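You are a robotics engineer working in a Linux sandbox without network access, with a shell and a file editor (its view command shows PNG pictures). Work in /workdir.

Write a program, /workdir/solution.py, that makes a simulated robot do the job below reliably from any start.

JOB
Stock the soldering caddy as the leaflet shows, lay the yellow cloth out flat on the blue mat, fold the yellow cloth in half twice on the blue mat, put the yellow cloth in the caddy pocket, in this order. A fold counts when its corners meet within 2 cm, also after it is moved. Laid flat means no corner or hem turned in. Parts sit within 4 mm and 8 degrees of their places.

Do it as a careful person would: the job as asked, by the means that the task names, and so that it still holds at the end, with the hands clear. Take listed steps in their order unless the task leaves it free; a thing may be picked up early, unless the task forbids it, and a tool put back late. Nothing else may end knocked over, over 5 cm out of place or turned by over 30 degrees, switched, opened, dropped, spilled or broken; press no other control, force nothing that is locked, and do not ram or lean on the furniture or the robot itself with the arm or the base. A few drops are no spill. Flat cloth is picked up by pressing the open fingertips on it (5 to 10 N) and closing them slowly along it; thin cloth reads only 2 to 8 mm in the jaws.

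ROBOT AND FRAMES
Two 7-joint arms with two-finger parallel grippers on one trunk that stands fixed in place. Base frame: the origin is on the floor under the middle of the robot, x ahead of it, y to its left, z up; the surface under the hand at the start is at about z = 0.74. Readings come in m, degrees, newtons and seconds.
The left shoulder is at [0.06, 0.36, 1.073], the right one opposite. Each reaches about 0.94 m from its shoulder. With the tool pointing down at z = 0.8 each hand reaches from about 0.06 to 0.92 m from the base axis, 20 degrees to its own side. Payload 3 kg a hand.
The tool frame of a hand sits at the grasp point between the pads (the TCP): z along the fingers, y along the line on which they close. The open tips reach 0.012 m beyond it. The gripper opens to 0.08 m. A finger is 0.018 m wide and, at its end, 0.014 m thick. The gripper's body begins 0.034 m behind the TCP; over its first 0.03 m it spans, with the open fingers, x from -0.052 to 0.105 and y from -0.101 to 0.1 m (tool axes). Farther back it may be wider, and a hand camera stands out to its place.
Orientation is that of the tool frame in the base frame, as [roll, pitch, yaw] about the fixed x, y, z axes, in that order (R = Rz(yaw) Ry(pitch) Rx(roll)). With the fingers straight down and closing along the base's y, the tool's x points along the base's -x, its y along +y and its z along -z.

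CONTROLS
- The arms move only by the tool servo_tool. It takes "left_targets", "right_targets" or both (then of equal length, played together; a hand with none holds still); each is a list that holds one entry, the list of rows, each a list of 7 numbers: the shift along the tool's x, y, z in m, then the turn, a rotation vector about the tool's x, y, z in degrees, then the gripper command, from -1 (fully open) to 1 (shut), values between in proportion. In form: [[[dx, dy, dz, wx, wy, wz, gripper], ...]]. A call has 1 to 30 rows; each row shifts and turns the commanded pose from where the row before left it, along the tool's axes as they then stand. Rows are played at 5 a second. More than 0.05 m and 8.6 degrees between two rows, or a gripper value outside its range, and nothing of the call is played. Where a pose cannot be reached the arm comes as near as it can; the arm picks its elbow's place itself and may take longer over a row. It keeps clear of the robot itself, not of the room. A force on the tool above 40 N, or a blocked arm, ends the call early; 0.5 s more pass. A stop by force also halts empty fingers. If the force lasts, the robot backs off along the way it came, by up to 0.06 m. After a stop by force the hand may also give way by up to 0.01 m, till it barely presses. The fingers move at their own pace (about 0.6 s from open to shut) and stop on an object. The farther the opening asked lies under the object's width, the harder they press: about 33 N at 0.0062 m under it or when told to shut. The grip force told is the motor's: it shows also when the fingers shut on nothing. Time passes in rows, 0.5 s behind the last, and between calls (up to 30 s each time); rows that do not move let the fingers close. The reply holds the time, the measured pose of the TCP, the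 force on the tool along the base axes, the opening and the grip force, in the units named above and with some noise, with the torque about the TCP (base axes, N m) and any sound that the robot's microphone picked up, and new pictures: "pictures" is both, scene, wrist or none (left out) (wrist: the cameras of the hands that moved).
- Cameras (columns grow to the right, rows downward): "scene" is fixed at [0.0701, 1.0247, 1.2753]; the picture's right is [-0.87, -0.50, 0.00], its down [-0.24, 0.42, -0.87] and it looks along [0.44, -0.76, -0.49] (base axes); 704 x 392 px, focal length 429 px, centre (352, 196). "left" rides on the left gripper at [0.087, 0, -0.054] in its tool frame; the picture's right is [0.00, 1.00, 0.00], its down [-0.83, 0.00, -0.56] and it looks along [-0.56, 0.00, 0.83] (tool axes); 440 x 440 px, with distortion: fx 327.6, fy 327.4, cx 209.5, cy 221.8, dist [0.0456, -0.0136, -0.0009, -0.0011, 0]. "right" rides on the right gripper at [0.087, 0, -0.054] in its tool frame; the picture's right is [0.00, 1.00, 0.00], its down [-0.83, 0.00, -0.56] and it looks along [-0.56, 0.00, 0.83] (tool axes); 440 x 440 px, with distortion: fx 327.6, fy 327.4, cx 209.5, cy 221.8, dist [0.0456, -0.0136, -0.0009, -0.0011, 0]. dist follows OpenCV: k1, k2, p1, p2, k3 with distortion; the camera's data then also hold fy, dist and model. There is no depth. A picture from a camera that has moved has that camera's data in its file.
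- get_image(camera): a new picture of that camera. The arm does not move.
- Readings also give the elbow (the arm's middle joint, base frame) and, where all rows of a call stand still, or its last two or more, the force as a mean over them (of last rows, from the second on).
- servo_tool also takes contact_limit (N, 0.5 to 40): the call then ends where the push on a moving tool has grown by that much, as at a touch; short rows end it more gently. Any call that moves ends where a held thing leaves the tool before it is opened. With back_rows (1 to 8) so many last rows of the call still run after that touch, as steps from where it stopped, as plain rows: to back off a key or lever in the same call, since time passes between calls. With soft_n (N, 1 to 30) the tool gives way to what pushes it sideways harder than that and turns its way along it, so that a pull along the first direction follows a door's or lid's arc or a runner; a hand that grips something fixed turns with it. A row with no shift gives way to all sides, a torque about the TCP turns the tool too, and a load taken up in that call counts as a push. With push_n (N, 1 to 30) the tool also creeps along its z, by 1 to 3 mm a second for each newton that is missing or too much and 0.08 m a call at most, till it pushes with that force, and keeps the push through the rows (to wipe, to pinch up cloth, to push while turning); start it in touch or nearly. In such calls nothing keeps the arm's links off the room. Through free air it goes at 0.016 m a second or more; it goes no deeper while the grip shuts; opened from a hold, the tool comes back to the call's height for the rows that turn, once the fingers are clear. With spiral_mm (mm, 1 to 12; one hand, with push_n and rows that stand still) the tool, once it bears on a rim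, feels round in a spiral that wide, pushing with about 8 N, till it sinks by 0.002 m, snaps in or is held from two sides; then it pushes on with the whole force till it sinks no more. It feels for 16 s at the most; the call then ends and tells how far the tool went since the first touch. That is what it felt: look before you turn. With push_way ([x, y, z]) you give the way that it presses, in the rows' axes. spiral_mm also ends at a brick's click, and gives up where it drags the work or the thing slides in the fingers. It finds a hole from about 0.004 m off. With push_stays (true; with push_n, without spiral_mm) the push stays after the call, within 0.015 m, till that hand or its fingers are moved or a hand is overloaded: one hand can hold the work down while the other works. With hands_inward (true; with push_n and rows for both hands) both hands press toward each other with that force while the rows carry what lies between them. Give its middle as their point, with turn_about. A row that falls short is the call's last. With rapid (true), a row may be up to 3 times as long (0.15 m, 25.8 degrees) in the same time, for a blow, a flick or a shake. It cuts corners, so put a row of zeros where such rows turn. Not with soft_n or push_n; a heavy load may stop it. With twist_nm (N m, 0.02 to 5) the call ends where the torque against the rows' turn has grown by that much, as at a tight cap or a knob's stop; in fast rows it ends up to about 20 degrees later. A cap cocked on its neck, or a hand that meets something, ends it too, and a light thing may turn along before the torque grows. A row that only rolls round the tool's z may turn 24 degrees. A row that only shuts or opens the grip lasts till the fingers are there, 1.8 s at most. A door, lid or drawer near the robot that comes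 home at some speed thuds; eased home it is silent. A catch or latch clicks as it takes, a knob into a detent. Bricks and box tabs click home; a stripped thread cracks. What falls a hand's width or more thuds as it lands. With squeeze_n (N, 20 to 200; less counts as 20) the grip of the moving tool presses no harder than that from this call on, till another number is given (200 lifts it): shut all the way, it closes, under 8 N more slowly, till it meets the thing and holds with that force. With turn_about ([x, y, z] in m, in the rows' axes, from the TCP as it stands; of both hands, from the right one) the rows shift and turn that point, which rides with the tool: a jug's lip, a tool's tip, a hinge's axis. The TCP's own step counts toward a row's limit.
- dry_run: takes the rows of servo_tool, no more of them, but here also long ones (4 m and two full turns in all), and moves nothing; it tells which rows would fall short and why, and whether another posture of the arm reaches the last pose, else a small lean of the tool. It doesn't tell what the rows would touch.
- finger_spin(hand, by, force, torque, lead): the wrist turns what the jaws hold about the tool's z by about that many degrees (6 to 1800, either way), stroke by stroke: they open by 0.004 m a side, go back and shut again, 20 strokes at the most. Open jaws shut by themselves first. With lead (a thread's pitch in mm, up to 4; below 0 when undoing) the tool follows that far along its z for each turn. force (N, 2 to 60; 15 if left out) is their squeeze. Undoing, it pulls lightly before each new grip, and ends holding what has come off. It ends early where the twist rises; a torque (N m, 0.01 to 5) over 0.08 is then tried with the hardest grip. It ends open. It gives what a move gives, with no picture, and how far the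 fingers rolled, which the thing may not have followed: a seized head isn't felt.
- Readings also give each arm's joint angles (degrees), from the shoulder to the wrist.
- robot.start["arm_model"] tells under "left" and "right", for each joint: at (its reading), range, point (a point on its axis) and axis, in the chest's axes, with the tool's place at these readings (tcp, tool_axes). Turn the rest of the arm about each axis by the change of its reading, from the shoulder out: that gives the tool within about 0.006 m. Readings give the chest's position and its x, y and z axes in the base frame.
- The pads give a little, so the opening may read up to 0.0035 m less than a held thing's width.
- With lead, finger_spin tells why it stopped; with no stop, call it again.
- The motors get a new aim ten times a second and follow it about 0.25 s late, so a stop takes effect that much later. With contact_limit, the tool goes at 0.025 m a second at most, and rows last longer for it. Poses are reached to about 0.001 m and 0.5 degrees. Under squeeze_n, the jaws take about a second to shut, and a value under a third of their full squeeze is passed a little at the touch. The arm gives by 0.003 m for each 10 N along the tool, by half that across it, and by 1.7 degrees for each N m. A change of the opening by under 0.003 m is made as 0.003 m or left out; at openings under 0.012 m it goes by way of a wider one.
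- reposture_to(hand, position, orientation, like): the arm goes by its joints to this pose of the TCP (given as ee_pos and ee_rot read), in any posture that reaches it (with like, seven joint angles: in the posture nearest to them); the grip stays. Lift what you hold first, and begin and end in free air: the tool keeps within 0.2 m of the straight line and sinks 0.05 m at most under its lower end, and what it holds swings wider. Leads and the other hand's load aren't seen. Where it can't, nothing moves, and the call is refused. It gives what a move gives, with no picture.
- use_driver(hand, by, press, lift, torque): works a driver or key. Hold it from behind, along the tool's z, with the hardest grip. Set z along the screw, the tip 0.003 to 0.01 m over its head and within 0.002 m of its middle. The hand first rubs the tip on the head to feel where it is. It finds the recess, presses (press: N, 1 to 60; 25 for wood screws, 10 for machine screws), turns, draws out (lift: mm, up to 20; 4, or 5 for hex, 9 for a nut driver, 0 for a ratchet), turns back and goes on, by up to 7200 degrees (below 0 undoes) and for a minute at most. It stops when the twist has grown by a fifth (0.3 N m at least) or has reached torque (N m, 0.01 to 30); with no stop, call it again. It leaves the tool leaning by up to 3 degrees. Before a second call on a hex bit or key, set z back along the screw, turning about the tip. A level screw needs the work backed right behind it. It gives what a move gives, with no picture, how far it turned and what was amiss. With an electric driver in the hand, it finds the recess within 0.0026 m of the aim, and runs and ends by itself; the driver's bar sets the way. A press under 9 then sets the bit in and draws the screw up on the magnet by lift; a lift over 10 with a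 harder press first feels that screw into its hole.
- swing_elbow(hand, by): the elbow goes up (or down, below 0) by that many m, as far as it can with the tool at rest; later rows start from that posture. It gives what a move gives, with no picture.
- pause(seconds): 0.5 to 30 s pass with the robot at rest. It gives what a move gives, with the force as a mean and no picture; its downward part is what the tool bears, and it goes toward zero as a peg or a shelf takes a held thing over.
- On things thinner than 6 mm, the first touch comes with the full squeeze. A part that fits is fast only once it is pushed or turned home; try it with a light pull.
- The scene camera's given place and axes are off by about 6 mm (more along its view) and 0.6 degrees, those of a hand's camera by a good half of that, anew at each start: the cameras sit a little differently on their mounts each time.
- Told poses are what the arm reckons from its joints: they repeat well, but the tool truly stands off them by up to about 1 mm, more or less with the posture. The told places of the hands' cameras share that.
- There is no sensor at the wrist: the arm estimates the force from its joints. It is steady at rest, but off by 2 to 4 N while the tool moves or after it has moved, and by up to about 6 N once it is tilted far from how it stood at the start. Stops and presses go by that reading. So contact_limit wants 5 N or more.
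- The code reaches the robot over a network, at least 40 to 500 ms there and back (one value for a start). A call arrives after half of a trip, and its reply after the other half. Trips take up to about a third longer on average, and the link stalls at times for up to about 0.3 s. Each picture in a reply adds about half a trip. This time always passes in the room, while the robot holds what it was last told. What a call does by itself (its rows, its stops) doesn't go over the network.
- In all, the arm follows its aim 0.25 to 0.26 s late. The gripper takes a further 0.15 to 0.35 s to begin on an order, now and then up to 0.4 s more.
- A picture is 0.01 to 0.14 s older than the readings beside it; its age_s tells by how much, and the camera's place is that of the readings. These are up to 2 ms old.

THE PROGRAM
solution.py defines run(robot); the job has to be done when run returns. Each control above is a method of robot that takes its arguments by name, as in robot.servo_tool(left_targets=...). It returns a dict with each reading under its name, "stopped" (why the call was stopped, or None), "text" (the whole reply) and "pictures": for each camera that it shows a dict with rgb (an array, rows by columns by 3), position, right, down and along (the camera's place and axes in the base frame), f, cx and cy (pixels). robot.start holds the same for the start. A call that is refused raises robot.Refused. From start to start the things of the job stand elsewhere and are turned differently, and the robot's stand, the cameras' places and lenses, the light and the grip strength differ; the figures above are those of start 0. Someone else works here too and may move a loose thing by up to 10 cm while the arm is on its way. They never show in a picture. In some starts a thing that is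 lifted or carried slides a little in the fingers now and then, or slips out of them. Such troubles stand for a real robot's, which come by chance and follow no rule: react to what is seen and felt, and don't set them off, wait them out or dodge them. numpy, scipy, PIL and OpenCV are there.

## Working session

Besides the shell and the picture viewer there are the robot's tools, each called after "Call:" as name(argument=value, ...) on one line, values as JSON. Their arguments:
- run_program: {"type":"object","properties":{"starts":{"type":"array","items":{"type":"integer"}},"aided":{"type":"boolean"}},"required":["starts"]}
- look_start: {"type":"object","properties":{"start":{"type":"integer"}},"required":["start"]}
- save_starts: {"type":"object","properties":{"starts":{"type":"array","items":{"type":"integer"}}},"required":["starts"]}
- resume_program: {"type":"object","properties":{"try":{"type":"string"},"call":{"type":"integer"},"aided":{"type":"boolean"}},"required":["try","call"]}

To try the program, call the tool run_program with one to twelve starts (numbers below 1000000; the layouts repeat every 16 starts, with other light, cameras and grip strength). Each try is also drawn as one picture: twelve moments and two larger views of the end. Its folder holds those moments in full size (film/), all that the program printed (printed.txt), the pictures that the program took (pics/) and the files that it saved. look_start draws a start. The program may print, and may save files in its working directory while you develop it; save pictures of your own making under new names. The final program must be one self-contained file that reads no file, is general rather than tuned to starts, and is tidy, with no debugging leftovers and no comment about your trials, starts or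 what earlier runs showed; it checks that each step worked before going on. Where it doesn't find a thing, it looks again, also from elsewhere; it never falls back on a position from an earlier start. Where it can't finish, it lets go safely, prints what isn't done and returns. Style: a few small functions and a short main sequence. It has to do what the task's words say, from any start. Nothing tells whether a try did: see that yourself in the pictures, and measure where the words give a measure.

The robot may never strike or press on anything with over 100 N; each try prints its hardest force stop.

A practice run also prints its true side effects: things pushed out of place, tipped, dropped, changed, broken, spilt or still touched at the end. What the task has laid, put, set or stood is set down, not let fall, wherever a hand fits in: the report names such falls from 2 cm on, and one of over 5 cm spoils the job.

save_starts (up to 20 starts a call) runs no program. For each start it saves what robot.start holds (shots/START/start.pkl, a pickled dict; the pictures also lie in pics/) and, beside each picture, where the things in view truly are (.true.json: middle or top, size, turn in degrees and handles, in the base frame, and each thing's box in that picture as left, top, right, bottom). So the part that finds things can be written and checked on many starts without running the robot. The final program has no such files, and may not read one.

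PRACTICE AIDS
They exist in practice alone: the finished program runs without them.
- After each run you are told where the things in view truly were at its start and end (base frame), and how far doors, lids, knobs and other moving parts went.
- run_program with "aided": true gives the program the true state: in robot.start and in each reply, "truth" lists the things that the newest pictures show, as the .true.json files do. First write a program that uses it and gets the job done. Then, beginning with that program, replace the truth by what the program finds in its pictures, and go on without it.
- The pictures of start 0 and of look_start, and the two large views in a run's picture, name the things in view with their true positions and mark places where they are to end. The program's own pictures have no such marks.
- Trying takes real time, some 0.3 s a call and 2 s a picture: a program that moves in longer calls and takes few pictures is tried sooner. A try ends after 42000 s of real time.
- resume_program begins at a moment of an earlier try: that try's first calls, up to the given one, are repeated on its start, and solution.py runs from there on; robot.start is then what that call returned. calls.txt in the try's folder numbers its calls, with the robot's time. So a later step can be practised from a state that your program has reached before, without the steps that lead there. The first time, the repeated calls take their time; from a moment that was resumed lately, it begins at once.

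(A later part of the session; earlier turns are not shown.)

```bash
cd /workdir && cat src/f_cloth.py
```

```text
# ---------------------------------------------------------------- the cloth: taking it and laying it

BITE, GAP, INSET = 0.045, 0.008, 0.009
THICK, RIDGE = 0.002, 0.044
ONCE_OFF, TWICE_OFF = 0.006, 0.009
EMPTY, TWOFOLD, FOURFOLD = 0.0009, 0.0018, 0.0033


class Pinch:
    """A grip on the cloth's edge: one finger on the mat outside it, the other on the cloth."""

    def __init__(self, hand, point, normal, to_partner, layers=1, lean=None, bite=BITE):
        self.hand, self.point, self.normal, self.layers = hand, point, normal, layers
        self.bite, self.wide, self.floor = bite, bite + GAP, 0.0
        self.calm, self.least = (-0.2, EMPTY) if layers == 1 else (0.0, 0.003 if hand == "left" else 0.0015)
        self.inward = across(normal) * np.sign(across(normal) @ to_partner)
        self.yaw = heading(self.inward)
        if lean is None:
            lean = np.interp(norm(to_partner), [0.13, 0.22], [14 if hand == "left" else 22, 0])
        self.upright = leaned(tool(self.yaw), self.inward, lean)
        self.R = leaned(self.upright, -normal, 0.4 + 1.6 * layers)
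        self.start, self.end = point - normal * (bite - GAP) / 2, point - normal * (bite - 0.006)

    def pose(self, xy, height, turned=0.0):
        """The pose that has the shut fingertips at a height over the mat."""
        p, R = in_reach(self.hand, above(xy, height + 0.012), turn(UP, turned) @ self.upright)
        return above(xy, height + tip_depth(R, 0.002)), R

    def pressing(self, height, opening=None):
        """The pose that has the open fingertips at a height over the cloth."""
        R = in_reach(self.hand, above(self.start, self.floor + height + 0.016), self.R)[1]
        return above(self.start, self.floor + THICK * self.layers + height + tip_depth(R, self.wide if opening is None else opening)), R

    def margin(self, terrain):
        """The least room that the reach, the mat's edge and the things on the bench leave to this grip."""
        p = above(self.start, self.floor + 0.004 + tip_depth(self.R, self.wide))
        wrist = abs(nearest(self.yaw - easy_yaw(self.hand, p), 0))
        reach = min(reach_left(self.hand, above(xy, 0.014), self.R) for xy in (self.start, self.end))
        on_mat = (self.point + self.normal * (GAP + 0.014) - terrain.bench.corner)[0] + 0.008
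        return min(reach + 0.01, on_mat, (150 - wrist) / 1000, self.stretch() - self.calm, terrain.room_for_hand((p, self.R), self.wide))

    def stretch(self):
        """How far the arm is out beyond the folded postures in which a pressing hand chatters."""
        return norm(self.end - 0.21 * self.R[:2, 2] - SHOULDER[self.hand][:2]) - 0.47


class Ridge(Pinch):
    """A grip with both fingers on the cloth, which rises between them along the line to the other hand."""

    def __init__(self, hand, point, to_partner, layers, leans):
        super().__init__(hand, point, across(unit(to_partner)), to_partner, layers)
        self.start = self.end = point
        self.wide, self.calm, self.least = RIDGE, 0.02, TWOFOLD
        for lean in leans:
            self.R = self.upright = leaned(tool(self.yaw), to_partner, lean)
            if self.stretch() > 0.06:
                break


class HemRidge(Ridge):
    """The left hand's ridge at the hems of two layers: it lands nearly upright, and then tips onto the lower one."""

    def __init__(self, hem, to_partner):
        super().__init__("left", hem + to_partner * 0.002, to_partner, 2, [6])
        self.upright, self.least = leaned(self.R, to_partner, 16), FOURFOLD


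LOW = 0.0012


class Lip(Pinch):
    """A grip on both faces of a hem that stands up."""

    def __init__(self, pinch):
        super().__init__(pinch.hand, pinch.point - pinch.inward * -0.004, pinch.normal, pinch.inward)
        self.start = self.end = self.point - self.normal * 0.014
        self.wide, self.R = 0.04, self.upright


def edge_grips(left, right, outward, leans=(None, None), **options):
    """Both hands' grips on the edge between two corners."""
    along = unit(left - right)
    left, right = left - along * INSET, right + along * INSET
    return [Pinch("left", left, outward, right - left, lean=leans[0], **options),
            Pinch("right", right, outward, left - right, lean=leans[1], **options)]


def sheet_grips(corners):
    """Both ends of the open cloth's middle line."""
    left, right = corners[:2].mean(0), corners[2:].mean(0)
    way = unit(right - left)
    return [Ridge("left", left + way * 0.018, way, 1, [0]), Ridge("right", right - way * 0.018, -way, 1, [0, 8, 15, 22])]


def strip_grips(hem, spine):
    """Both ends of the strip's middle line."""
    way = unit(spine - hem)
    return [HemRidge(hem, way), Ridge("right", spine - way * 0.012, -way, 2, [24])]


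def stack_grips(corners):
    """Both ends of the folded cloth's near edge."""
    return edge_grips(corners[0], corners[3], across(unit(corners[0] - corners[3])), (5, 24), layers=4, bite=0.037)


def elbow_room(grips):
    return min(arms_apart(*((above(xy, 0.014), g.R) for g, xy in zip(grips, places)))
               for places in ([g.start for g in grips], [g.end for g in grips]))


def come_over(rig, grips):
    """Brings the open hands just over their grips, the left one from its own side."""
    if all(g.hand == "left" for g in grips):
        rig.travel("right", *RIGHT_REST)
    for g in grips[::-1]:
        p, R = g.pressing(0.12)
        aside = [0, 0.12, 0.03] if g.hand == "left" and len(grips) > 1 else 0
        if not rig.go({g.hand: [in_reach(g.hand, p + aside, g.R) + (g.wide,)]}):
            return False
    return rig.go({g.hand: [g.pressing(height) for height in (0.08, 0.035, 0.02, 0.012, 0.008)] for g in grips})


def stroke(rig, grip, shift, tip):
    """Presses both hands down, while the left one slides inward or tips about its fingertips."""
    (p, R), steps = rig.pose("left"), np.clip(np.arange(8) / 5, 0, 1)
    axes = [leaned(R, grip.inward, tip * s) for s in steps]
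    track = [(p + (R - S)[:, 2] * 0.012 + np.r_[grip.inward * shift * s, 0], S, grip.wide) for s, S in zip(steps, axes)]
    rig.play({"left": track, "right": [(*rig.pose("right"), grip.wide)] * 8}, push_n=7, squeeze_n=200)


def hem_shown(rig, grip):
    """How far the cloth reaches out behind the middles of the left fingertips, at the one where it is least."""
    view, (p, R), behind = rig.view("left"), rig.pose("left"), np.arange(0.04, 0, -0.0005)
    tips = [above(p + R @ [0, side * 0.029, 0.012], 0) for side in (1, -1)]
    on_cloth = [sample(yellow(view), view.pixels(tip - np.outer(behind, np.r_[grip.inward, 0]))) > 0.5 for tip in tips]
    return min(max(behind[seen], default=0) for seen in on_cloth)


def bare_lower_hem(rig, grip):
    """Slides the top layer back till enough of the hem below it shows, and tips the fingers onto that; tells how far."""
    slid, more = 0.0, 0.01
    stroke(rig, grip, 0, 0)
    while more > 0.002 and slid < 0.024:
        stroke(rig, grip, more, 0)
        slid, more = slid + more, min(0.0125 - hem_shown(rig, grip), 0.007)
        log("  hem lacks", more)  #DEV
    stroke(rig, grip, 0, 16)
    return slid


def even_out(rig, grip, slid):
    """Takes the ridge anew where the pads meet only its outer layer, and pulls that back over the inner one."""
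    (p, R), inward = rig.pose("left"), np.r_[grip.inward, 0]
    rig.play({"left": [(p + inward * 0.014 * s + UP * 0.0015, R, opening) for s, opening in
                       ((0, 0.013), (0, 0.013), (0, 0.013), (0.5, 0.013), (1, 0.013), (1, 0.013), (1, 0), (1, 0), (1, 0), (1, 0), (1, 0))]}, squeeze_n=20, pictures=PICS)
    say(rig, "regripped"); gaps("regrip")  #DEV


def gather(rig, grips):
    """Presses the open fingers on the cloth and shuts them slowly."""
    hands, least = [g.hand for g in grips], 0.01 + THICK * grips[-1].layers
    for attempt in range(3):
        wide = min(grips[0].wide, max(rig.width(hand) for hand in hands))
        openings = np.r_[[wide] * 6, np.arange(wide - 0.0045, least + 0.001, -0.0045), [least] * 2]
        shifts = (wide - np.r_[wide, wide, openings[:-2]]) / 2
        stop = rig.play({g.hand: [(rig.pose(g.hand)[0] + np.r_[unit(g.end - g.start), 0] * s, rig.pose(g.hand)[1], opening)
                                  for s, opening in zip(shifts, openings)] for g in grips}, push_n=7, squeeze_n=200)
        if not stop or max(rig.width(hand) for hand in hands) < 0.02:
            break
    rig.play({hand: [(*raised(rig.pose(hand), 0.001), 0)] * 4 for hand in hands})


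def pinch_up(rig, grips):
    """Takes the cloth by these grips; lets go again unless all hands hold all its layers."""
    hands = [g.hand for g in grips]
    if come_over(rig, grips):
        if isinstance(grips[0], HemRidge):
            grips[0].slid = bare_lower_hem(rig, grips[0])
        gather(rig, grips)
        if isinstance(grips[0], HemRidge) and SLIP:
            say(rig, "first grip")  #DEV
            even_out(rig, grips[0], grips[0].slid)
        for g in grips:
            if rig.width(g.hand) < min(g.least, TWOFOLD) and rig.go({g.hand: [g.pressing(up) + (g.wide,) for up in (0.012, 0.02, 0.02, 0.012, 0.008)]}):
                log("  REGRIP", g.hand)  #DEV
                gather(rig, [g])
        say(rig, "pinched %s %d stretch %s" % (type(grips[0]).__name__, grips[-1].layers, np.round([g.stretch() for g in grips], 2)), hands)  #DEV
        if all(rig.width(g.hand) > g.least for g in grips):
            return True
    log("  PINCH FAILED")  #DEV
    rig.play({hand: [(*raised(rig.pose(hand), up), 0.04) for up in (0.003, 0.004, 0.005, 0.02, 0.05)] for hand in hands})
    return False


class Carry:
    """The hands that hold the cloth; they move as one, given by their middle and the heading along the held edge."""

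    def __init__(self, rig, grips):
        self.rig, self.grips, self.hands = rig, grips, [g.hand for g in grips]
        places = [rig.pose(g.hand)[0][:2] if rig else g.end for g in grips]
        self.start, self.half = np.mean(places, 0), norm(places[0] - places[-1]) / 2
        self.line = nearest(heading(places[0] - places[-1] if self.half else across(grips[0].normal)), 80)

    def poses(self, middle, height, line):
        return [g.pose(middle + toward(line) * self.half * side, height, line - self.line) for g, side in zip(self.grips, (1, -1))]

    def move(self, stages, speed, **options):
        return self.rig.move(dict(zip(self.hands, zip(*(self.poses(*stage) for stage in stages)))), speed, **options)

    def lift(self, over, to, height, line):
        """Peels the cloth off the mat and takes it, hanging, to a place."""
        over = (self.start + over) / 2
        stages = [(self.start, 0.04, self.line), (over, height * 0.7, self.line)]
        stages += [(over + (to - over) * s, height + 0.02, self.line + (line - self.line) * s) for s in (0.2, 0.4, 0.6, 0.8, 1)]
        self.move(stages + [(to, height, line)] * 3, 0.18, pictures=PICS)

    def tighten(self, middle, height, line, most):
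        """Parts the hands, each by so much at the most, till the cloth between them is taut."""
        track, before = [], self.half
        for self.half in np.arange(before, np.clip(0.139, before, before + most) + 0.003, 0.0025):
            track.append([pose + (self.rig.opening[hand],) for hand, pose in zip(HANDS, self.poses(middle, height, line))])
        stop = self.rig.play(dict(zip(HANDS, zip(*track))), contact_limit=6)
        self.half = norm(self.rig.pose("left")[0] - self.rig.pose("right")[0]) / 2 - 0.003 * bool(stop)
        say(self.rig, "tightened %.3f to %.3f" % (2 * before, 2 * self.half))  #DEV

    def lay(self, hem, way, length, laid, line, floor=0.0, drag=0.05):
        """Lays so much of the hanging length along a way, the trailing hem ending at a place."""
        top = floor + length
        stages = [(hem - way * drag, top + 0.012), (hem - way * (drag - 0.04), top - 0.008), (hem + way * (laid + 0.025), top - laid - 0.01)]
        self.move([stage + (line,) for stage in stages], 0.12)

    def is_flipped(self, way, line):
        """Whether cloth that is laid along a way comes to lie the other side up."""
        return toward(heading(self.grips[0].normal) + line - self.line) @ way < 0

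    def let_go(self, way, flipped, wide=BITE + GAP):
        """Opens the fingers so that the cloth between them unrolls along the way; a hem that is turned over is wiped open."""
        if flipped:
            steps = [(0, 0, 0.03), (0, 0, 0.03)] + [(s, 0, 0.03) for s in np.arange(0.014, wide + 0.022, 0.012)]
        else:
            opening = np.linspace(0.02, wide, 5)
            steps = [(s / 2, 0, w) for s, w in zip(np.r_[0, 0, opening], np.r_[opening, wide, wide])]
        steps += [(steps[-1][0], up, steps[-1][2]) for up in (0.02, 0.05)]
        tracks = {hand: [] for hand in self.hands}
        for hand, (s, up, opening) in itertools.product(self.hands, steps):
            p, R = self.rig.pose(hand)
            q, S = in_reach(hand, p + np.r_[way * s, up], R)
            tracks[hand].append((q + UP * (tip_depth(S, opening) - tip_depth(R, 0.002)), S, opening))
        self.rig.play(tracks, pictures=PICS)


# ---------------------------------------------------------------- the cloth: where to lay it

def room_on_mat(terrain, corners):
    x, y = (corners - terrain.bench.corner).T
    hems = np.linspace(corners, np.roll(corners, 1, 0), 12).reshape(-1, 2)
    room = terrain.room(np.c_[hems, [MAT + 0.003] * len(hems)])
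    return min(x.min() - 0.005, y.min() + 0.405, room.min() - 0.012 - np.mean(room < 0))


def carry_margins(terrain, grips, line, stages):
    """The room for both hands at these stages (middle, height, how far they may lean to reach) of laying the cloth."""
    carry = Carry(None, grips)
    for middle, height, lean in stages:
        for g, side in zip(grips, (1, -1)):
            yield lean + reach_left(g.hand, above(middle + toward(line) * carry.half * side, height), turn(UP, line - carry.line) @ g.upright)
        poses = carry.poses(middle, height, line)
        yield 2 * (arms_apart(*poses) - 0.04)
        yield from (2 * terrain.room_for_hand(pose, 0.03) for pose in poses)


def grip_margins(terrain, grips):
    yield from (g.stretch() - g.calm for g in grips)
    yield 2 * (elbow_room(grips) - 0.04)
    yield from (g.margin(terrain) for g in grips)


def flat_margins(terrain, middle, u):
    """The room for laying the open cloth, for taking its far edge and for taking its middle line."""
    corners = corners_of(middle, u, SIDE, SIDE)
    yield room_on_mat(terrain, corners)
    yield from grip_margins(terrain, sheet_grips(corners))
    grips = edge_grips(*corners[1:3], u)
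    yield from grip_margins(terrain, grips)
    yield from carry_margins(terrain, grips, heading(u) + 90, [(middle - u * 0.11, 0.01, 0.06), (middle + u * 0.17, 0.27, 0.12)])


def strip_margins(terrain, middle, u):
    """The room for laying the cloth as a strip along u with its spine on the right, and for taking that up."""
    hem, spine = (middle + across(u) * side * SIDE / 4 for side in (1, -1))
< truncated lines 291-332 >
...e[i] - out * 0.004, out, across(out) * side)


def draw_out(rig, bench, shape, grip):
    """Lifts the cloth with one hand and draws it out on the mat, so that a corner of it trails; tells where the hand was."""
    hand, row = grip.hand, min(0.29, 0.58 - bench.corner[0])
    end, way = (bench.corner + [row, -0.37], toward(-87)) if hand == "right" else (bench.corner + [row - 0.14, -0.07], toward(125))
    if not pinch_up(rig, [grip]):
        return grip.point
    R = tool(nearest(grip.yaw + heading(way) - heading(grip.normal), easy_yaw(hand, above(end, 0)), 180))
    back = max(s for s in np.arange(0.1, 0.34, 0.02) if s < 0.11 or reach_left(hand, above(end - way * s, 0.36)) > -0.1)
    rig.go({hand: [(above(grip.end, 0.08), None), in_reach(hand, above(shape.middle, 0.3), grip.R), in_reach(hand, above(end - way * back, 0.38), R)]})
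    rig.move({hand: [in_reach(hand, above(end - way * back * s, z), R) for s, z in ((0.85, 0.31), (0.55, 0.19), (0.1, 0.045), (0, 0.03))]})
    Carry(rig, [grip]).let_go(way, R[:2, 1] @ way * (grip.upright[:2, 1] @ grip.normal) < 0, 0.03)
    return end + way * BITE / 2


def sweep(rig, terrain, shape, tried):
    """Draws the cloth out by its best tip."""
    grips = []
    for i, grip in tip_grips(shape, shape.is_folded()):
        worth = shape.corner(i)[1] + 8 * norm(shape[i] - shape.middle) - sum(norm(shape[i] - p) < 0.06 for p in tried)
        worth += 0.2 * (grip.hand == "right") - abs(nearest(grip.yaw - easy_yaw(grip.hand, above(shape[i], 0)), 0)) / 1000
        grips.append((worth + 30 * min(grip.margin(terrain), 0) - 2 * (grip.margin(terrain) < 0) + 6 * min(grip.stretch(), 0), grip))
    grip = max(grips, key=lambda pair: pair[0])[1]
    log("  sweep", grip.hand, grip.point, shape.is_folded())  #DEV
    return tried[-2:] + [draw_out(rig, terrain.bench, shape, grip)]


def fetch_back(rig, terrain, shape):
    """Draws cloth that lies on the caddy or its board back onto the mat."""
    spots = [shape.middle + (point - shape.middle) * s for point in shape.ring[::20] for s in (0.2, 0.5, 0.7)]
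    grips = [Ridge("right", spot, toward(yaw), 4, [0]) for spot in spots for yaw in (0, 45, 90)]
    for grip in grips:
        grip.floor = terrain.heights[terrain.cell(grip.point)] - MAT
    log("  fetch back")  #DEV
    return [draw_out(rig, terrain.bench, shape, max(grips, key=lambda grip: grip.margin(terrain)))]


def beside(shape, tip, side):
    """The place on the outline next to a tip at which to grip it, and the outward normal there."""
    point, normal = shape.line(tip + 2 * side, tip + 14 * side)
    return point + across(normal) * side * (INSET - 0.016), normal


def spread_choices(shape):
    """Pairs of places on the outline to lift the cloth by, each with its worth; the first is at a corner."""
    looks = {i: shape.corner(i)[1] for i in shape.tips}
    for i, s, k in itertools.product(shape.tips, (-1, 1), range(60, 200)):
        j = i + k * s
        length, other = norm(shape[j] - shape[i]), looks.get(j % len(shape.ring))
        if other is not None and -0.06 < length - SIDE < 0.02:
            worth = looks[i] + other + (0.2 + looks[i] * other) * np.exp(-((length - SIDE + 0.005) / 0.02) ** 2)
            yield worth - 8 * shape.waviness(i, j), beside(shape, i, s), beside(shape, j, -s)
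        elif k % 4 == 0 and 0.14 < length < 0.28 and shape.waviness(j - 14, j + 14) < 0.008:
            worth = 1.5 * looks[i] - 2 * abs(length - 0.22) - 10 * shape.waviness(j - 14, j + 14)
            yield worth - 5 * shape.waviness(i, j), beside(shape, i, s), shape.line(j - 9, j + 9)


def plan_spread(terrain, shape, tried):
    """The best two grips that the hands can take, and the hand that has the corner; far edges come to lie flatter."""
    plans = []
    for (worth, *places), hands in itertools.product(spread_choices(shape), (HANDS, HANDS[::-1])):
        apart = places[0][0] - places[1][0]
        grips = sorted((Pinch(h, *place, apart * s) for h, place, s in zip(hands, places, (-1, 1))), key=lambda g: g.hand)
        line = nearest(heading(grips[0].end - grips[1].end), 80)
        if -5 < line < 182:
            worth -= abs(line - 90) / 400 + sum(0.25 * (norm(g.point - p) < 0.05) for g in grips for p in tried)
            worth += 0.15 * (hands[0] == "left") + 2 * shape.area / SIDE ** 2 * all(g.normal @ toward(line - 90) > 0 for g in grips)
            plans.append((worth + 4 * sum(min(g.stretch(), 0) for g in grips), grips, hands[0]))
    for worth, grips, lead in sorted(plans, key=lambda plan: -plan[0]):
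        if worth > -0.3 and min(g.margin(terrain) for g in grips) > 0 and elbow_room(grips) > 0.055:
            log("  plan", worth, lead, np.array([g.point for g in grips]), elbow_room(grips))  #DEV
            return grips, lead


def spread(rig, shape, place, tried, grips, lead):
    """Lifts the cloth with both hands till it hangs free, and lays it down from far to near."""
    if not pinch_up(rig, grips):
        return tried + [g.point for g in grips] * 2
    carry, (middle, u) = Carry(rig, grips), place
    line, length = heading(u) + 90, SIDE - BITE
    carry.lift(shape.middle, middle + u * 0.1, length + 0.04, line)
    carry.tighten(middle + u * 0.1, length + 0.04, line, 0.07)
    rest = max(SIDE / 2 - INSET - carry.half - 0.015, 0)
    end = middle - u * (length - SIDE / 2) + toward(line) * (rest if lead == "left" else -rest)
    length += min(rest, 0.025)
    carry.move([(end + u * (length - 0.03), length + 0.035, line)] * 3, 0.18)
    carry.lay(end + u * length, -u, length, length - 0.045, line)
    carry.move([(end, 0.005, line)], 0.1)
    log("  laid flipped", carry.is_flipped(-u, line))  #DEV
    carry.let_go(-u, carry.is_flipped(-u, line))
    return [rig.pose(hand)[0][:2] for hand in HANDS]


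def wipe(rig, terrain, hand, corner, out, length):
    """Strokes a corner outward with shut fingertips, just clear of the mat."""
    stages = [(length, 0.13), (length, 0.03), (length, 0.012), (length, 0.0035), (0.012, 0.0035), (0.007, 0.0035), (0.007, 0.012)]
    strokes = []
    for yaw in heading(out) + np.arange(0, 360, 45):
        axes = [in_reach(hand, above(corner - out * back, 0.014), tool(yaw))[1] for back, _ in stages]
        poses = [(above(corner - out * back, height + tip_depth(R, 0)), R, 0) for (back, height), R in zip(stages, axes)]
        room = min(min(terrain.room_for_hand(pose[:2], 0), reach_left(hand, *pose[:2]) + 0.01, 0.015) for pose in poses[3:6])
        strokes.append((room - abs(nearest(yaw - easy_yaw(hand, poses[0][0]), 0)) / 20000, poses))
    room, poses = max(strokes, key=lambda stroke: stroke[0])
    log("  wipe", hand, corner, length, room)  #DEV
    if room > 0 and rig.go({hand: poses[:2]}):
        rig.move({hand: poses[2:]}, 0.06)
    rig.lift([hand], 0.14)


def smooth(rig, terrain, shape, u):
    """Wipes out the corners that are turned in; gives the shape as seen from right above it then."""
    for look in range(3):
        shape = look_at_cloth(rig, terrain.bench, shape.middle)
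        middle, u, size = shape.frame(u)
        corners = corners_of(middle, u, *size)
        missing = shape.missing(corners)
        shape.flaw()  #DEV
        if look == 2 or not 0.008 + 0.002 * look < missing.max() < 0.04:
            return shape
        for hand, ends in (("right", (2, 3)), ("left", (0, 1))):
            for i in (i for i in ends if missing[i] > 0.008):
                wipe(rig, terrain, hand, corners[i], unit(corners[i] - middle), 2 * missing[i] + 0.04)
                park(rig, terrain.bench, hand)


def uncurl(rig, corners):
    """Takes the near hem, which stands up where it was pinched, by its faces; bends it the other way and lays it back."""
    u = -across(unit(corners[0] - corners[3]))
    grips = [Lip(g) for g in edge_grips(corners[0], corners[3], -u)]
    if come_over(rig, grips):
        rig.play({g.hand: [g.pressing(LOW, opening) + (opening,) for opening in np.r_[g.wide, np.linspace(g.wide, 0, 8), 0, 0]] for g in grips}, pictures=PICS)
        say(rig, "lip grip"); gaps("lip")  #DEV
        carry = Carry(rig, grips)
        arc = [(carry.start + u * s, height, carry.line) for s, height in ((0.005, 0.02), (0.05, 0.055), (0.11, 0.06), (0.17, 0.02))]
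        carry.move(arc + [(carry.start + u * 0.18, 0.006, carry.line)] * 3, 0.12, pictures=PICS)
        gaps("over")  #DEV
        carry.move(arc[::-1] + [(carry.start - u * 0.004, 0.005, carry.line)], 0.12, pictures=PICS)
        carry.let_go(np.zeros(2), False, 0.04)


def lay_flat(rig, terrain, place):
    """Works the cloth open step by step; gives its corners once it lies flat where it can be folded."""
    tried, areas, allowed = [], [], 0.009
    for attempt in range(30):
        shape = look_at_cloth(rig, terrain.bench)
        if shape.flaw() < 0.032:
            shape = smooth(rig, terrain, shape, place[1])
        if shape.flaw() < allowed + 0.003:
            uncurl(rig, shape.corners(place[1]))
            shape = look_at_cloth(rig, terrain.bench, shape.middle)
            corners = shape.corners(place[1])
            log("  ridge margins", np.round(list(grip_margins(terrain, sheet_grips(corners))), 3))  #DEV
            if shape.flaw() < allowed and min(grip_margins(terrain, sheet_grips(corners))) > -0.005:
                return corners
            allowed = min(allowed + 0.001, 0.013)
        areas.append(shape.area / SIDE ** 2)
        stuck = len(areas) > 9 or len(areas) > 2 and max(areas[-2:]) < min(areas[-3] + 0.03, 0.8)
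        plan = areas[-1] > 0.3 and not stuck and not shape.is_folded() and plan_spread(terrain, shape, tried)
        if plan:
            tried = spread(rig, shape, place, tried, *plan)
        elif shape.middle[1] > terrain.bench.corner[1] + 0.02:
            tried, areas = fetch_back(rig, terrain, look_at_cloth(rig, terrain.bench, terrain.bench.pocket, 0.02)), []
        else:
            tried, areas = sweep(rig, terrain, shape, tried), []
    raise Unfinished("the cloth could not be laid flat")


# ---------------------------------------------------------------- the cloth: folding it

def drape(rig, grips, hem, way, drag):
    """Lifts the cloth by a ridge till its halves hang together, and drags them along a way as it lays them down."""
    carry, length, line = Carry(rig, grips), (SIDE - grips[0].wide) / 2, nearest(heading(way) + 90, 80, 180)
    start = hem - way * (drag + 0.02)
    carry.lift(carry.start, start, length + 0.02, line)
    carry.tighten(start, length + 0.02, line, 0.06 * carry.half)
    gaps("hanging")  #DEV
    if grips[0].layers > 1 and SLIP:  #DEV
        half = carry.half  #DEV
        for k in range(12):  #DEV
            carry.half += 0.0015  #DEV
            carry.move([(start, length + 0.02, line)] * 3, 0.02, pictures="wrist"); say(rig, "pull"); gaps("pull")  #DEV
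            if norm(np.subtract(rig.now["left_ft_force"], rig.now["right_ft_force"])[:2]) / 2 > 24 or carry.half > half + grips[0].slid / 2 + 0.006: break  #DEV
        carry.half -= 0.004; carry.move([(start, length + 0.02, line)] * 3, 0.02, pictures="wrist"); say(rig, "eased"); gaps("hanging")  #DEV
    carry.lay(hem - way * drag / 4, way, length, length - 0.04, line, 0, drag)
    carry.move([(hem + way * (length + 0.002), 0.004 * grips[-1].layers + 0.004, line)], 0.08, pictures=PICS)
    gaps("draped")  #DEV
    carry.let_go(way, False, 0.045)


def fold_once(rig, terrain, corners, place):
    """Folds the flat cloth into a strip; gives the strip's shape if the layers match."""
    grips, (middle, u) = sheet_grips(corners), place
    aimed(grips)  #DEV
    if pinch_up(rig, grips):
        drape(rig, grips, middle + across(u) * SIDE / 4, -across(u), 0.04)
        shape = look_at_cloth(rig, terrain.bench, middle, 0.003)
        gaps("ONCE")  #DEV
        if shape.mismatch(u, SIDE, SIDE / 2) < ONCE_OFF:
            return shape


def fold_again(rig, terrain, strip, along, place):
    """Folds the strip into a square; tells whether the hands got hold of both layers."""
    corners, (middle, u) = strip.corners(along), place
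    way = -across(unit(corners[1] - corners[0]))
    inside = corners[:2].mean(0) + way * SIDE / 4
    grips = strip_grips(strip.edge(inside, -way), strip.edge(inside, way))
    log("  strip margins", np.round(list(grip_margins(terrain, grips)), 3))  #DEV
    if not pinch_up(rig, grips):
        return False
    drape(rig, grips, middle + u * SIDE / 4, -u, 0.068)
    return True


def lay_in_pocket(rig, terrain, grips, corners):
    """Lifts the folded cloth by its spine and draws it into the pocket over the far rim, which combs its layers back."""
    carry, line = Carry(rig, grips), terrain.bench.pocket - [0, 0.01]
    carry.lift(corners.mean(0), line + [0.138, 0], 0.19, 90)
    gaps("carried")  #DEV
    stages = [(line + [x, 0], height, 90) for x, height in ((0.138, 0.157), (0.09, 0.145), (0.03, 0.1), (-0.02, 0.06))]
    carry.move(stages[:3], 0.1, pictures=PICS); gaps("comb")  #DEV
    carry.move(stages[3:] + [(line - [0.054, 0], HOLE_FLOOR - MAT + 0.012, 90)], 0.1, pictures=PICS)
    log("  pocket room", np.array([terrain.room_for_hand(rig.pose(g.hand), 0.03) for g in grips]))  #DEV
    gaps("down")  #DEV
    carry.let_go(toward(180), False, 0.028)


def into_pocket(rig, terrain, place):
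    """Puts the cloth into the pocket if it is folded neatly; tells whether it lies there as neatly."""
    for attempt in range(3):
        shape = look_at_cloth(rig, terrain.bench, place[0], 0.005)
        gaps("TWICE")  #DEV
        if shape.mismatch(place[1], SIDE / 2, SIDE / 2) > TWICE_OFF:
            return False
        corners = shape.corners(place[1])
        log("  stack margins", np.round(list(grip_margins(terrain, stack_grips(corners))), 3))  #DEV
        if pinch_up(rig, stack_grips(corners)):
            gaps("stack")  #DEV
            lay_in_pocket(rig, terrain, stack_grips(corners), corners)
            shape = look_at_cloth(rig, terrain.bench, terrain.bench.pocket, HOLE_FLOOR - MAT + 0.005)
            gaps("POCKET")  #DEV
            log("  inside", abs(shape.ring - terrain.bench.pocket).max())  #DEV
            return shape.mismatch(toward(0), SIDE / 2, SIDE / 2) < 0.011 and abs(shape.ring - terrain.bench.pocket).max() < 0.103
    return False


def stow_cloth(rig, bench):
    """Lays the cloth flat, folds it twice and puts it into the pocket; begins anew where the layers don't match."""
    look_at_cloth(rig, bench)
    terrain = Terrain(bench, bench.solids())
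    rig.keep_off = terrain.keep_off
    flat = best_place(terrain, range(0, 31, 5), flat_margins)
    strip = best_place(terrain, range(30, 61, 5), strip_margins)
    stack = best_place(terrain, range(0, 41, 10), stack_margins, 0.27)
    for attempt in range(8):
        shape = fold_once(rig, terrain, lay_flat(rig, terrain, flat), strip)
        if shape and fold_again(rig, terrain, shape, strip[1], stack) and into_pocket(rig, terrain, stack):
            return
    raise Unfinished("the cloth could not be folded neatly")
```

```bash
cd /workdir && sed -n 286,336p src/f_cloth.py && cat src/e_shape.py && cat exp/dbg.py && cat src/g_main.py
```

```text
def strip_margins(terrain, middle, u):
    """The room for laying the cloth as a strip along u with its spine on the right, and for taking that up."""
    hem, spine = (middle + across(u) * side * SIDE / 4 for side in (1, -1))
    yield room_on_mat(terrain, corners_of(middle, u, SIDE, SIDE / 2))
    yield from grip_margins(terrain, strip_grips(hem, spine))
    grips = sheet_grips(corners_of(middle, u, SIDE, SIDE))
    yield from carry_margins(terrain, grips, heading(u), [(hem, 0.13, 0.05), (spine, 0.01, 0.04)])


def stack_margins(terrain, middle, u):
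    """The room for laying the cloth folded twice, from far to near, and for taking it up again."""
    corners = corners_of(middle, u, SIDE / 2, SIDE / 2)
    yield room_on_mat(terrain, corners)
    yield from grip_margins(terrain, stack_grips(corners))
    grips = strip_grips(corners[:2].mean(0) - across(u) * 0.013, corners[2:].mean(0))
    yield from carry_margins(terrain, grips, heading(u) + 90, [(middle + u * 0.16, 0.14, 0.08), (middle - u * 0.06, 0.012, 0.03)])


def best_place(terrain, headings, margins, ahead=0.21):
    """The middle and the direction that leave the most room."""
    best, most = None, -1.0
    for step in (0.02, 0.005):
        centre, angles = (best[0], heading(best[1]) + np.array([-3, 0, 3])) if best else (terrain.bench.corner + [ahead, -0.18], headings)
        for x, y, angle in itertools.product(*[range(-2, 3) if best else sorted(range(-4, 5), key=abs)] * 2, angles):
            place, least = (centre + step * np.array([x, y]), toward(angle)), 1.0
            for margin in margins(terrain, *place):
                least = min(least, margin)
                if least <= most:
                    break
            else:
                best, most = place, least
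    log("  place", best[0] - terrain.bench.corner, heading(best[1]), np.round(list(margins(terrain, *best)), 3))  #DEV
    return best


# ---------------------------------------------------------------- the cloth: laying it flat

def tip_grips(shape, top_only):
    """One-hand grips at the outline's tips, by the edge or on the top layer, each with its tip."""
    for i, hand, side in itertools.product(shape.tips or [0], HANDS, (1, -1)):
        out = shape.line(i - 15, i + 15)[1]
        if top_only:
            yield i, Ridge(hand, shape[i] - out * 0.045, out * side, 2, [0])
        else:
            yield i, Pinch(hand, shape[i] - out * 0.004, out, across(out) * side)


def draw_out(rig, bench, shape, grip):
    """Lifts the cloth with one hand and draws it out on the mat, so that a corner of it trails; tells where the hand was."""
# ---------------------------------------------------------------- the cloth: its shape

SIDE = 0.295
STEP = 0.002


class Shape:
    """The cloth's outline on the mat, counterclockwise in even steps, with its tips."""

    def __init__(self, points):
        ring = np.r_[points, points[:1]]
        along = np.r_[0, np.cumsum(norm(np.diff(ring, axis=0)))]
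        ring = np.stack([np.interp(np.arange(0, along[-1], STEP), along, c) for c in ring.T], 1)
        area = cv2.contourArea(ring.astype(np.float32), oriented=True)
        self.ring = ndimage.gaussian_filter1d(ring if area > 0 else ring[::-1], 0.7, axis=0, mode="wrap")
        self.area, self.middle = abs(area), ring.mean(0)
        back, ahead = (np.roll(self.ring, k, 0) - self.ring for k in (12, -12))
        angle = (heading(back.T) - heading(ahead.T)) % 360
        self.tips = list(np.nonzero((angle == ndimage.minimum_filter1d(angle, 21, mode="wrap")) & (angle < 140))[0])

    def __getitem__(self, index):
        return self.ring[index % len(self.ring)]

    def between(self, i, j):
        return self[np.arange(i, j + np.sign(j - i), np.sign(j - i))]

    def line(self, i, j):
        """A point of the outline between two indices, and the outward normal there."""
        points = self.between(min(i, j), max(i, j))
        half = len(points) // 2
        return points.mean(0), -across(unit(points[-half:].mean(0) - points[:half].mean(0)))

    def waviness(self, i, j):
        points = self.between(i, j)
        return abs((points - points[0]) @ across(unit(points[-1] - points[0]))).max()

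    def corner(self, i):
        """Where the hems at a tip would meet, and how much (0 to 1) the tip looks like a flat corner."""
        (a, m), (b, n) = self.line(i - 28, i - 7), self.line(i + 7, i + 28)
        if abs(m @ n) > 0.8:
            return self[i], 0.0
        meet = np.linalg.solve([m, n], [a @ m, b @ n])
        missing = norm(self.between(i - 8, i + 8) - meet).min()
        wavy = sum(self.waviness(i + 2 * s, i + 55 * s) for s in (-1, 1))
        return meet, np.exp(-(m @ n / 0.33) ** 2 - (missing / 0.012) ** 2 - (wavy / 0.028) ** 2)

    def frame(self, u):
        """The rectangle that the hems lie on: its middle, its direction nearest to u, and its size along and across that."""
        def misfit(x):
            return (abs((self.ring - x[:2]) @ np.c_[toward(x[2]), across(toward(x[2]))]) - x[3:] / 2).max(1)

        angle = nearest(cv2.minAreaRect(np.float32(self.ring * 1000))[2], heading(u), 90)
        x = np.r_[self.middle, angle, np.ptp(self.ring @ np.c_[toward(angle), across(toward(angle))], axis=0) - 0.005]
        for scale in (0.004, 0.0015):
            x = least_squares(misfit, x, loss="cauchy", f_scale=scale, x_scale=[1, 1, 400, 1, 1]).x
        return x[:2], toward(x[2]), x[3:]

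    def corners(self, u):
        """Where the hems near each corner would meet, in the order of corners_of."""
        middle, u, size = self.frame(u)
        axes, found = np.c_[u, across(u)], []
        for corner in (corners_of(middle, u, *size) - middle) @ axes:
            inside = (corner - (self.ring - middle) @ axes) * np.sign(corner)
            hems = [inside[(abs(inside[:, 1 - k] - 0.04) < 0.027) & (inside[:, k] < 0.03), k] for k in (0, 1)]
            found.append(middle + axes @ (corner - np.sign(corner) * [np.percentile(np.r_[hem, 0.03], 30) for hem in hems]))
        return np.array(found)

    def missing(self, corners):
        return np.array([norm(self.ring - corner).min() for corner in corners])

    def flaw(self):
        """How much (m) a hem or a corner lacks at worst, if the cloth is to lie flat."""
        middle, u, size = self.frame(toward(0))
        missing = self.missing(corners_of(middle, u, *size))
        dent = (size / 2 - abs((self.ring - middle) @ np.c_[u, across(u)])).min(1).max()
        log("  flat?", round(self.area / SIDE ** 2, 3), size, np.round(missing, 3), dent)  #DEV
        return max(*missing, *abs(size - SIDE), 0.75 * dent, (1 - self.area / SIDE ** 2) * 0.22)

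    def mismatch(self, u, deep, wide):
        """By how much (m) layers stand out at worst, if the cloth is to be folded to this size; a lack counts for less."""
        corners = self.corners(u)
        excess = norm(corners - np.roll(corners, -1, 0)) - [deep, wide, deep, wide]
        log("  folded?", (excess * 1000).round(1), "missing", (self.missing(corners) * 1000).round(), round(self.area / deep / wide, 3))  #DEV
        return max(excess.max(), -excess.min() / 3, self.missing(corners).max() / 3, (1 - self.area / deep / wide) / 25)

    def is_folded(self):
        return self.area < 0.6 * SIDE ** 2 and self.area > 0.85 * np.prod(cv2.minAreaRect(np.float32(self.ring))[1])

    def edge(self, start, way):
        """Where the outline lies from a place in the cloth, going one way."""
        ahead = (abs((self.ring - start) @ across(way)) < 0.035) & ((self.ring - start) @ way > 0)
        return start + way * np.percentile((self.ring[ahead] - start) @ way, 40)


def corners_of(middle, u, deep, wide):
    """Near left, far left, far right and near right."""
    return np.array([middle + u * deep / 2 * a + across(u) * wide / 2 * b for a, b in ((-1, 1), (1, 1), (1, -1), (-1, -1))])


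def park(rig, bench, hand):
    left_rest = above(np.maximum(bench.corner + [0.18, 0.42], [0.5, 0]), 0.28), tool(-60)
    rig.travel(hand, *(RIGHT_REST if hand == "right" else left_rest))


def camera_over(middle):
    """The right hand's pose for a look at a place, from as nearly above it as the arm reaches."""
    out = unit(middle - SHOULDER["right"][:2])
    for pitch in range(28, -1, -4):
        pose = camera_at(above(middle - out * 0.37 * np.tan(np.radians(28 - pitch)), 0.37), max(heading(out), 20), pitch)
        if reach_left("right", *pose) > 0.01:
            break
    return pose


def look_at_cloth(rig, bench, middle=None, height=0.002):
    """The cloth's shape, seen from above a place or over the whole free strip, failing that from elsewhere."""
    rig.lift(HANDS, 0.1)
    park(rig, bench, "left")
    wide = [camera_at(above(bench.corner + [0.075, y], 0.47), 0, 10) for y in (-0.2, 0.1, -0.35)]
    for pose in wide if middle is None else [camera_over(middle)] + wide:
        rig.travel("right", *pose)
        view = bench.note(rig.view("right"))
        cl("state" if middle is None else "close")  #DEV
        outlines, _ = cv2.findContours(yellow(view).astype(np.uint8), cv2.RETR_EXTERNAL, cv2.CHAIN_APPROX_NONE)
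        if any(cv2.contourArea(outline) > 1500 for outline in outlines):
            return Shape(view.on_level(max(outlines, key=cv2.contourArea)[:, 0], MAT + height)[:, :2])
    raise Unfinished("the cloth was not found")
import time as _time, os as _os
_T0=_time.time()
_LOG=open('log.txt','w')
try: START=int(_os.getcwd().split('start')[-1])
except Exception: START=0
VAR=START//16
TRUTH={}
def log(*a):
    print(*[np.round(x,4).tolist() if isinstance(x,(np.ndarray,np.floating,float)) else x for x in a],file=_LOG,flush=True)
def note_truth(reply):
    for t in reply.get('truth') or []: TRUTH[t['name']]=t
def say(rig, tag, hands=HANDS):
    n=rig.now
    log(tag, 't',n['t'], 'real %.0f'%(_time.time()-_T0), *[f"| {h[0]} {n[h+'_ee_pos']} F {n[h+'_ft_force']} w {n[h+'_grip_width']}" for h in hands])
def cl(tag):
    c=TRUTH.get('yellow cloth')
    if c: log(tag,c['own_corners'],'open',c['lies_open'],'top',c['top_z'],{k:v for k,v in c.items() if k not in ('name','centre','corners','own_corners','lies_open','top_z','box')} or '')
TN={'mask bottle':'solder mask bottle','tinner pot':'tip tinner pot','paste jar':'solder paste jar'}
def tell(part, text):
    t=TRUTH.get(TN.get(part.name,part.name))
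    if not part.pose: return log('  ',part.name,text,'NOT FOUND',t and t['centre'])
    log('  ',part.name,text,'at',part.pose[0].round(3),'tilt %.0f'%part.tilt(),*(['err',((part.pose[0]-t['centre'])*1000).round(1),'true tilt',t['tilt']] if t else []))
def true(): return np.array(TRUTH['yellow cloth']['own_corners'])
def gaps(tag):
    if 'yellow cloth' not in TRUTH: return
    c=true(); t=TRUTH['yellow cloth']; log(tag,'gaps',(np.sort([norm(c[i]-c[j]) for i in range(4) for j in range(i)])*1000).round().astype(int),'xy',(c[:,:2]*1000).round().astype(int),'z',((c[:,2]-MAT)*1000).round().astype(int),'top',round((t['top_z']-MAT)*1000),'open',t['lies_open'])
def aimed(grips):
    if 'yellow cloth' not in TRUTH: return
    c=true()[:,:2]; v=unit(grips[0].point-grips[1].point); u=-across(v); q=(c-grips[0].point)@np.c_[u,v]; o=np.argsort(-q[:,1])
    log('AIM off',np.round([-1000*q[o[:2],0].mean(),-1000*q[o[2:],0].mean()],1),'len',np.round(1000*abs(q[o[::2],0]-q[o[1::2],0])),'z',((true()[o,2]-MAT)*1000).round(),'w',grips[0].wide,'open',TRUTH['yellow cloth']['lies_open'])
# ---------------------------------------------------------------- the job

def clear_hands(rig):
    """Sets down whatever a hand still holds, and takes both hands up."""
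    for hand in HANDS:
        if rig.opening[hand] < 0.015 and rig.width(hand) > EMPTY:
            rig.move({hand: [(above(rig.pose(hand)[0], 0.02), None)]}, 0.05, contact_limit=7)
            rig.play({hand: [(*rig.pose(hand), rig.width(hand) + 0.02)] * 3})
    rig.lift(HANDS, CRUISE)


def run(robot):
    rig, undone = Rig(robot), ["stocking the caddy", "laying out, folding and stowing the cloth"]
    try:
        bench = meet_bench(rig)
        stock(rig, bench)
        undone.pop(0)
        stow_cloth(rig, bench)
    except (Unfinished, robot.Refused) as why:
        print("Not done: %s (%s)." % ("; ".join(undone), why))
        clear_hands(rig)
```

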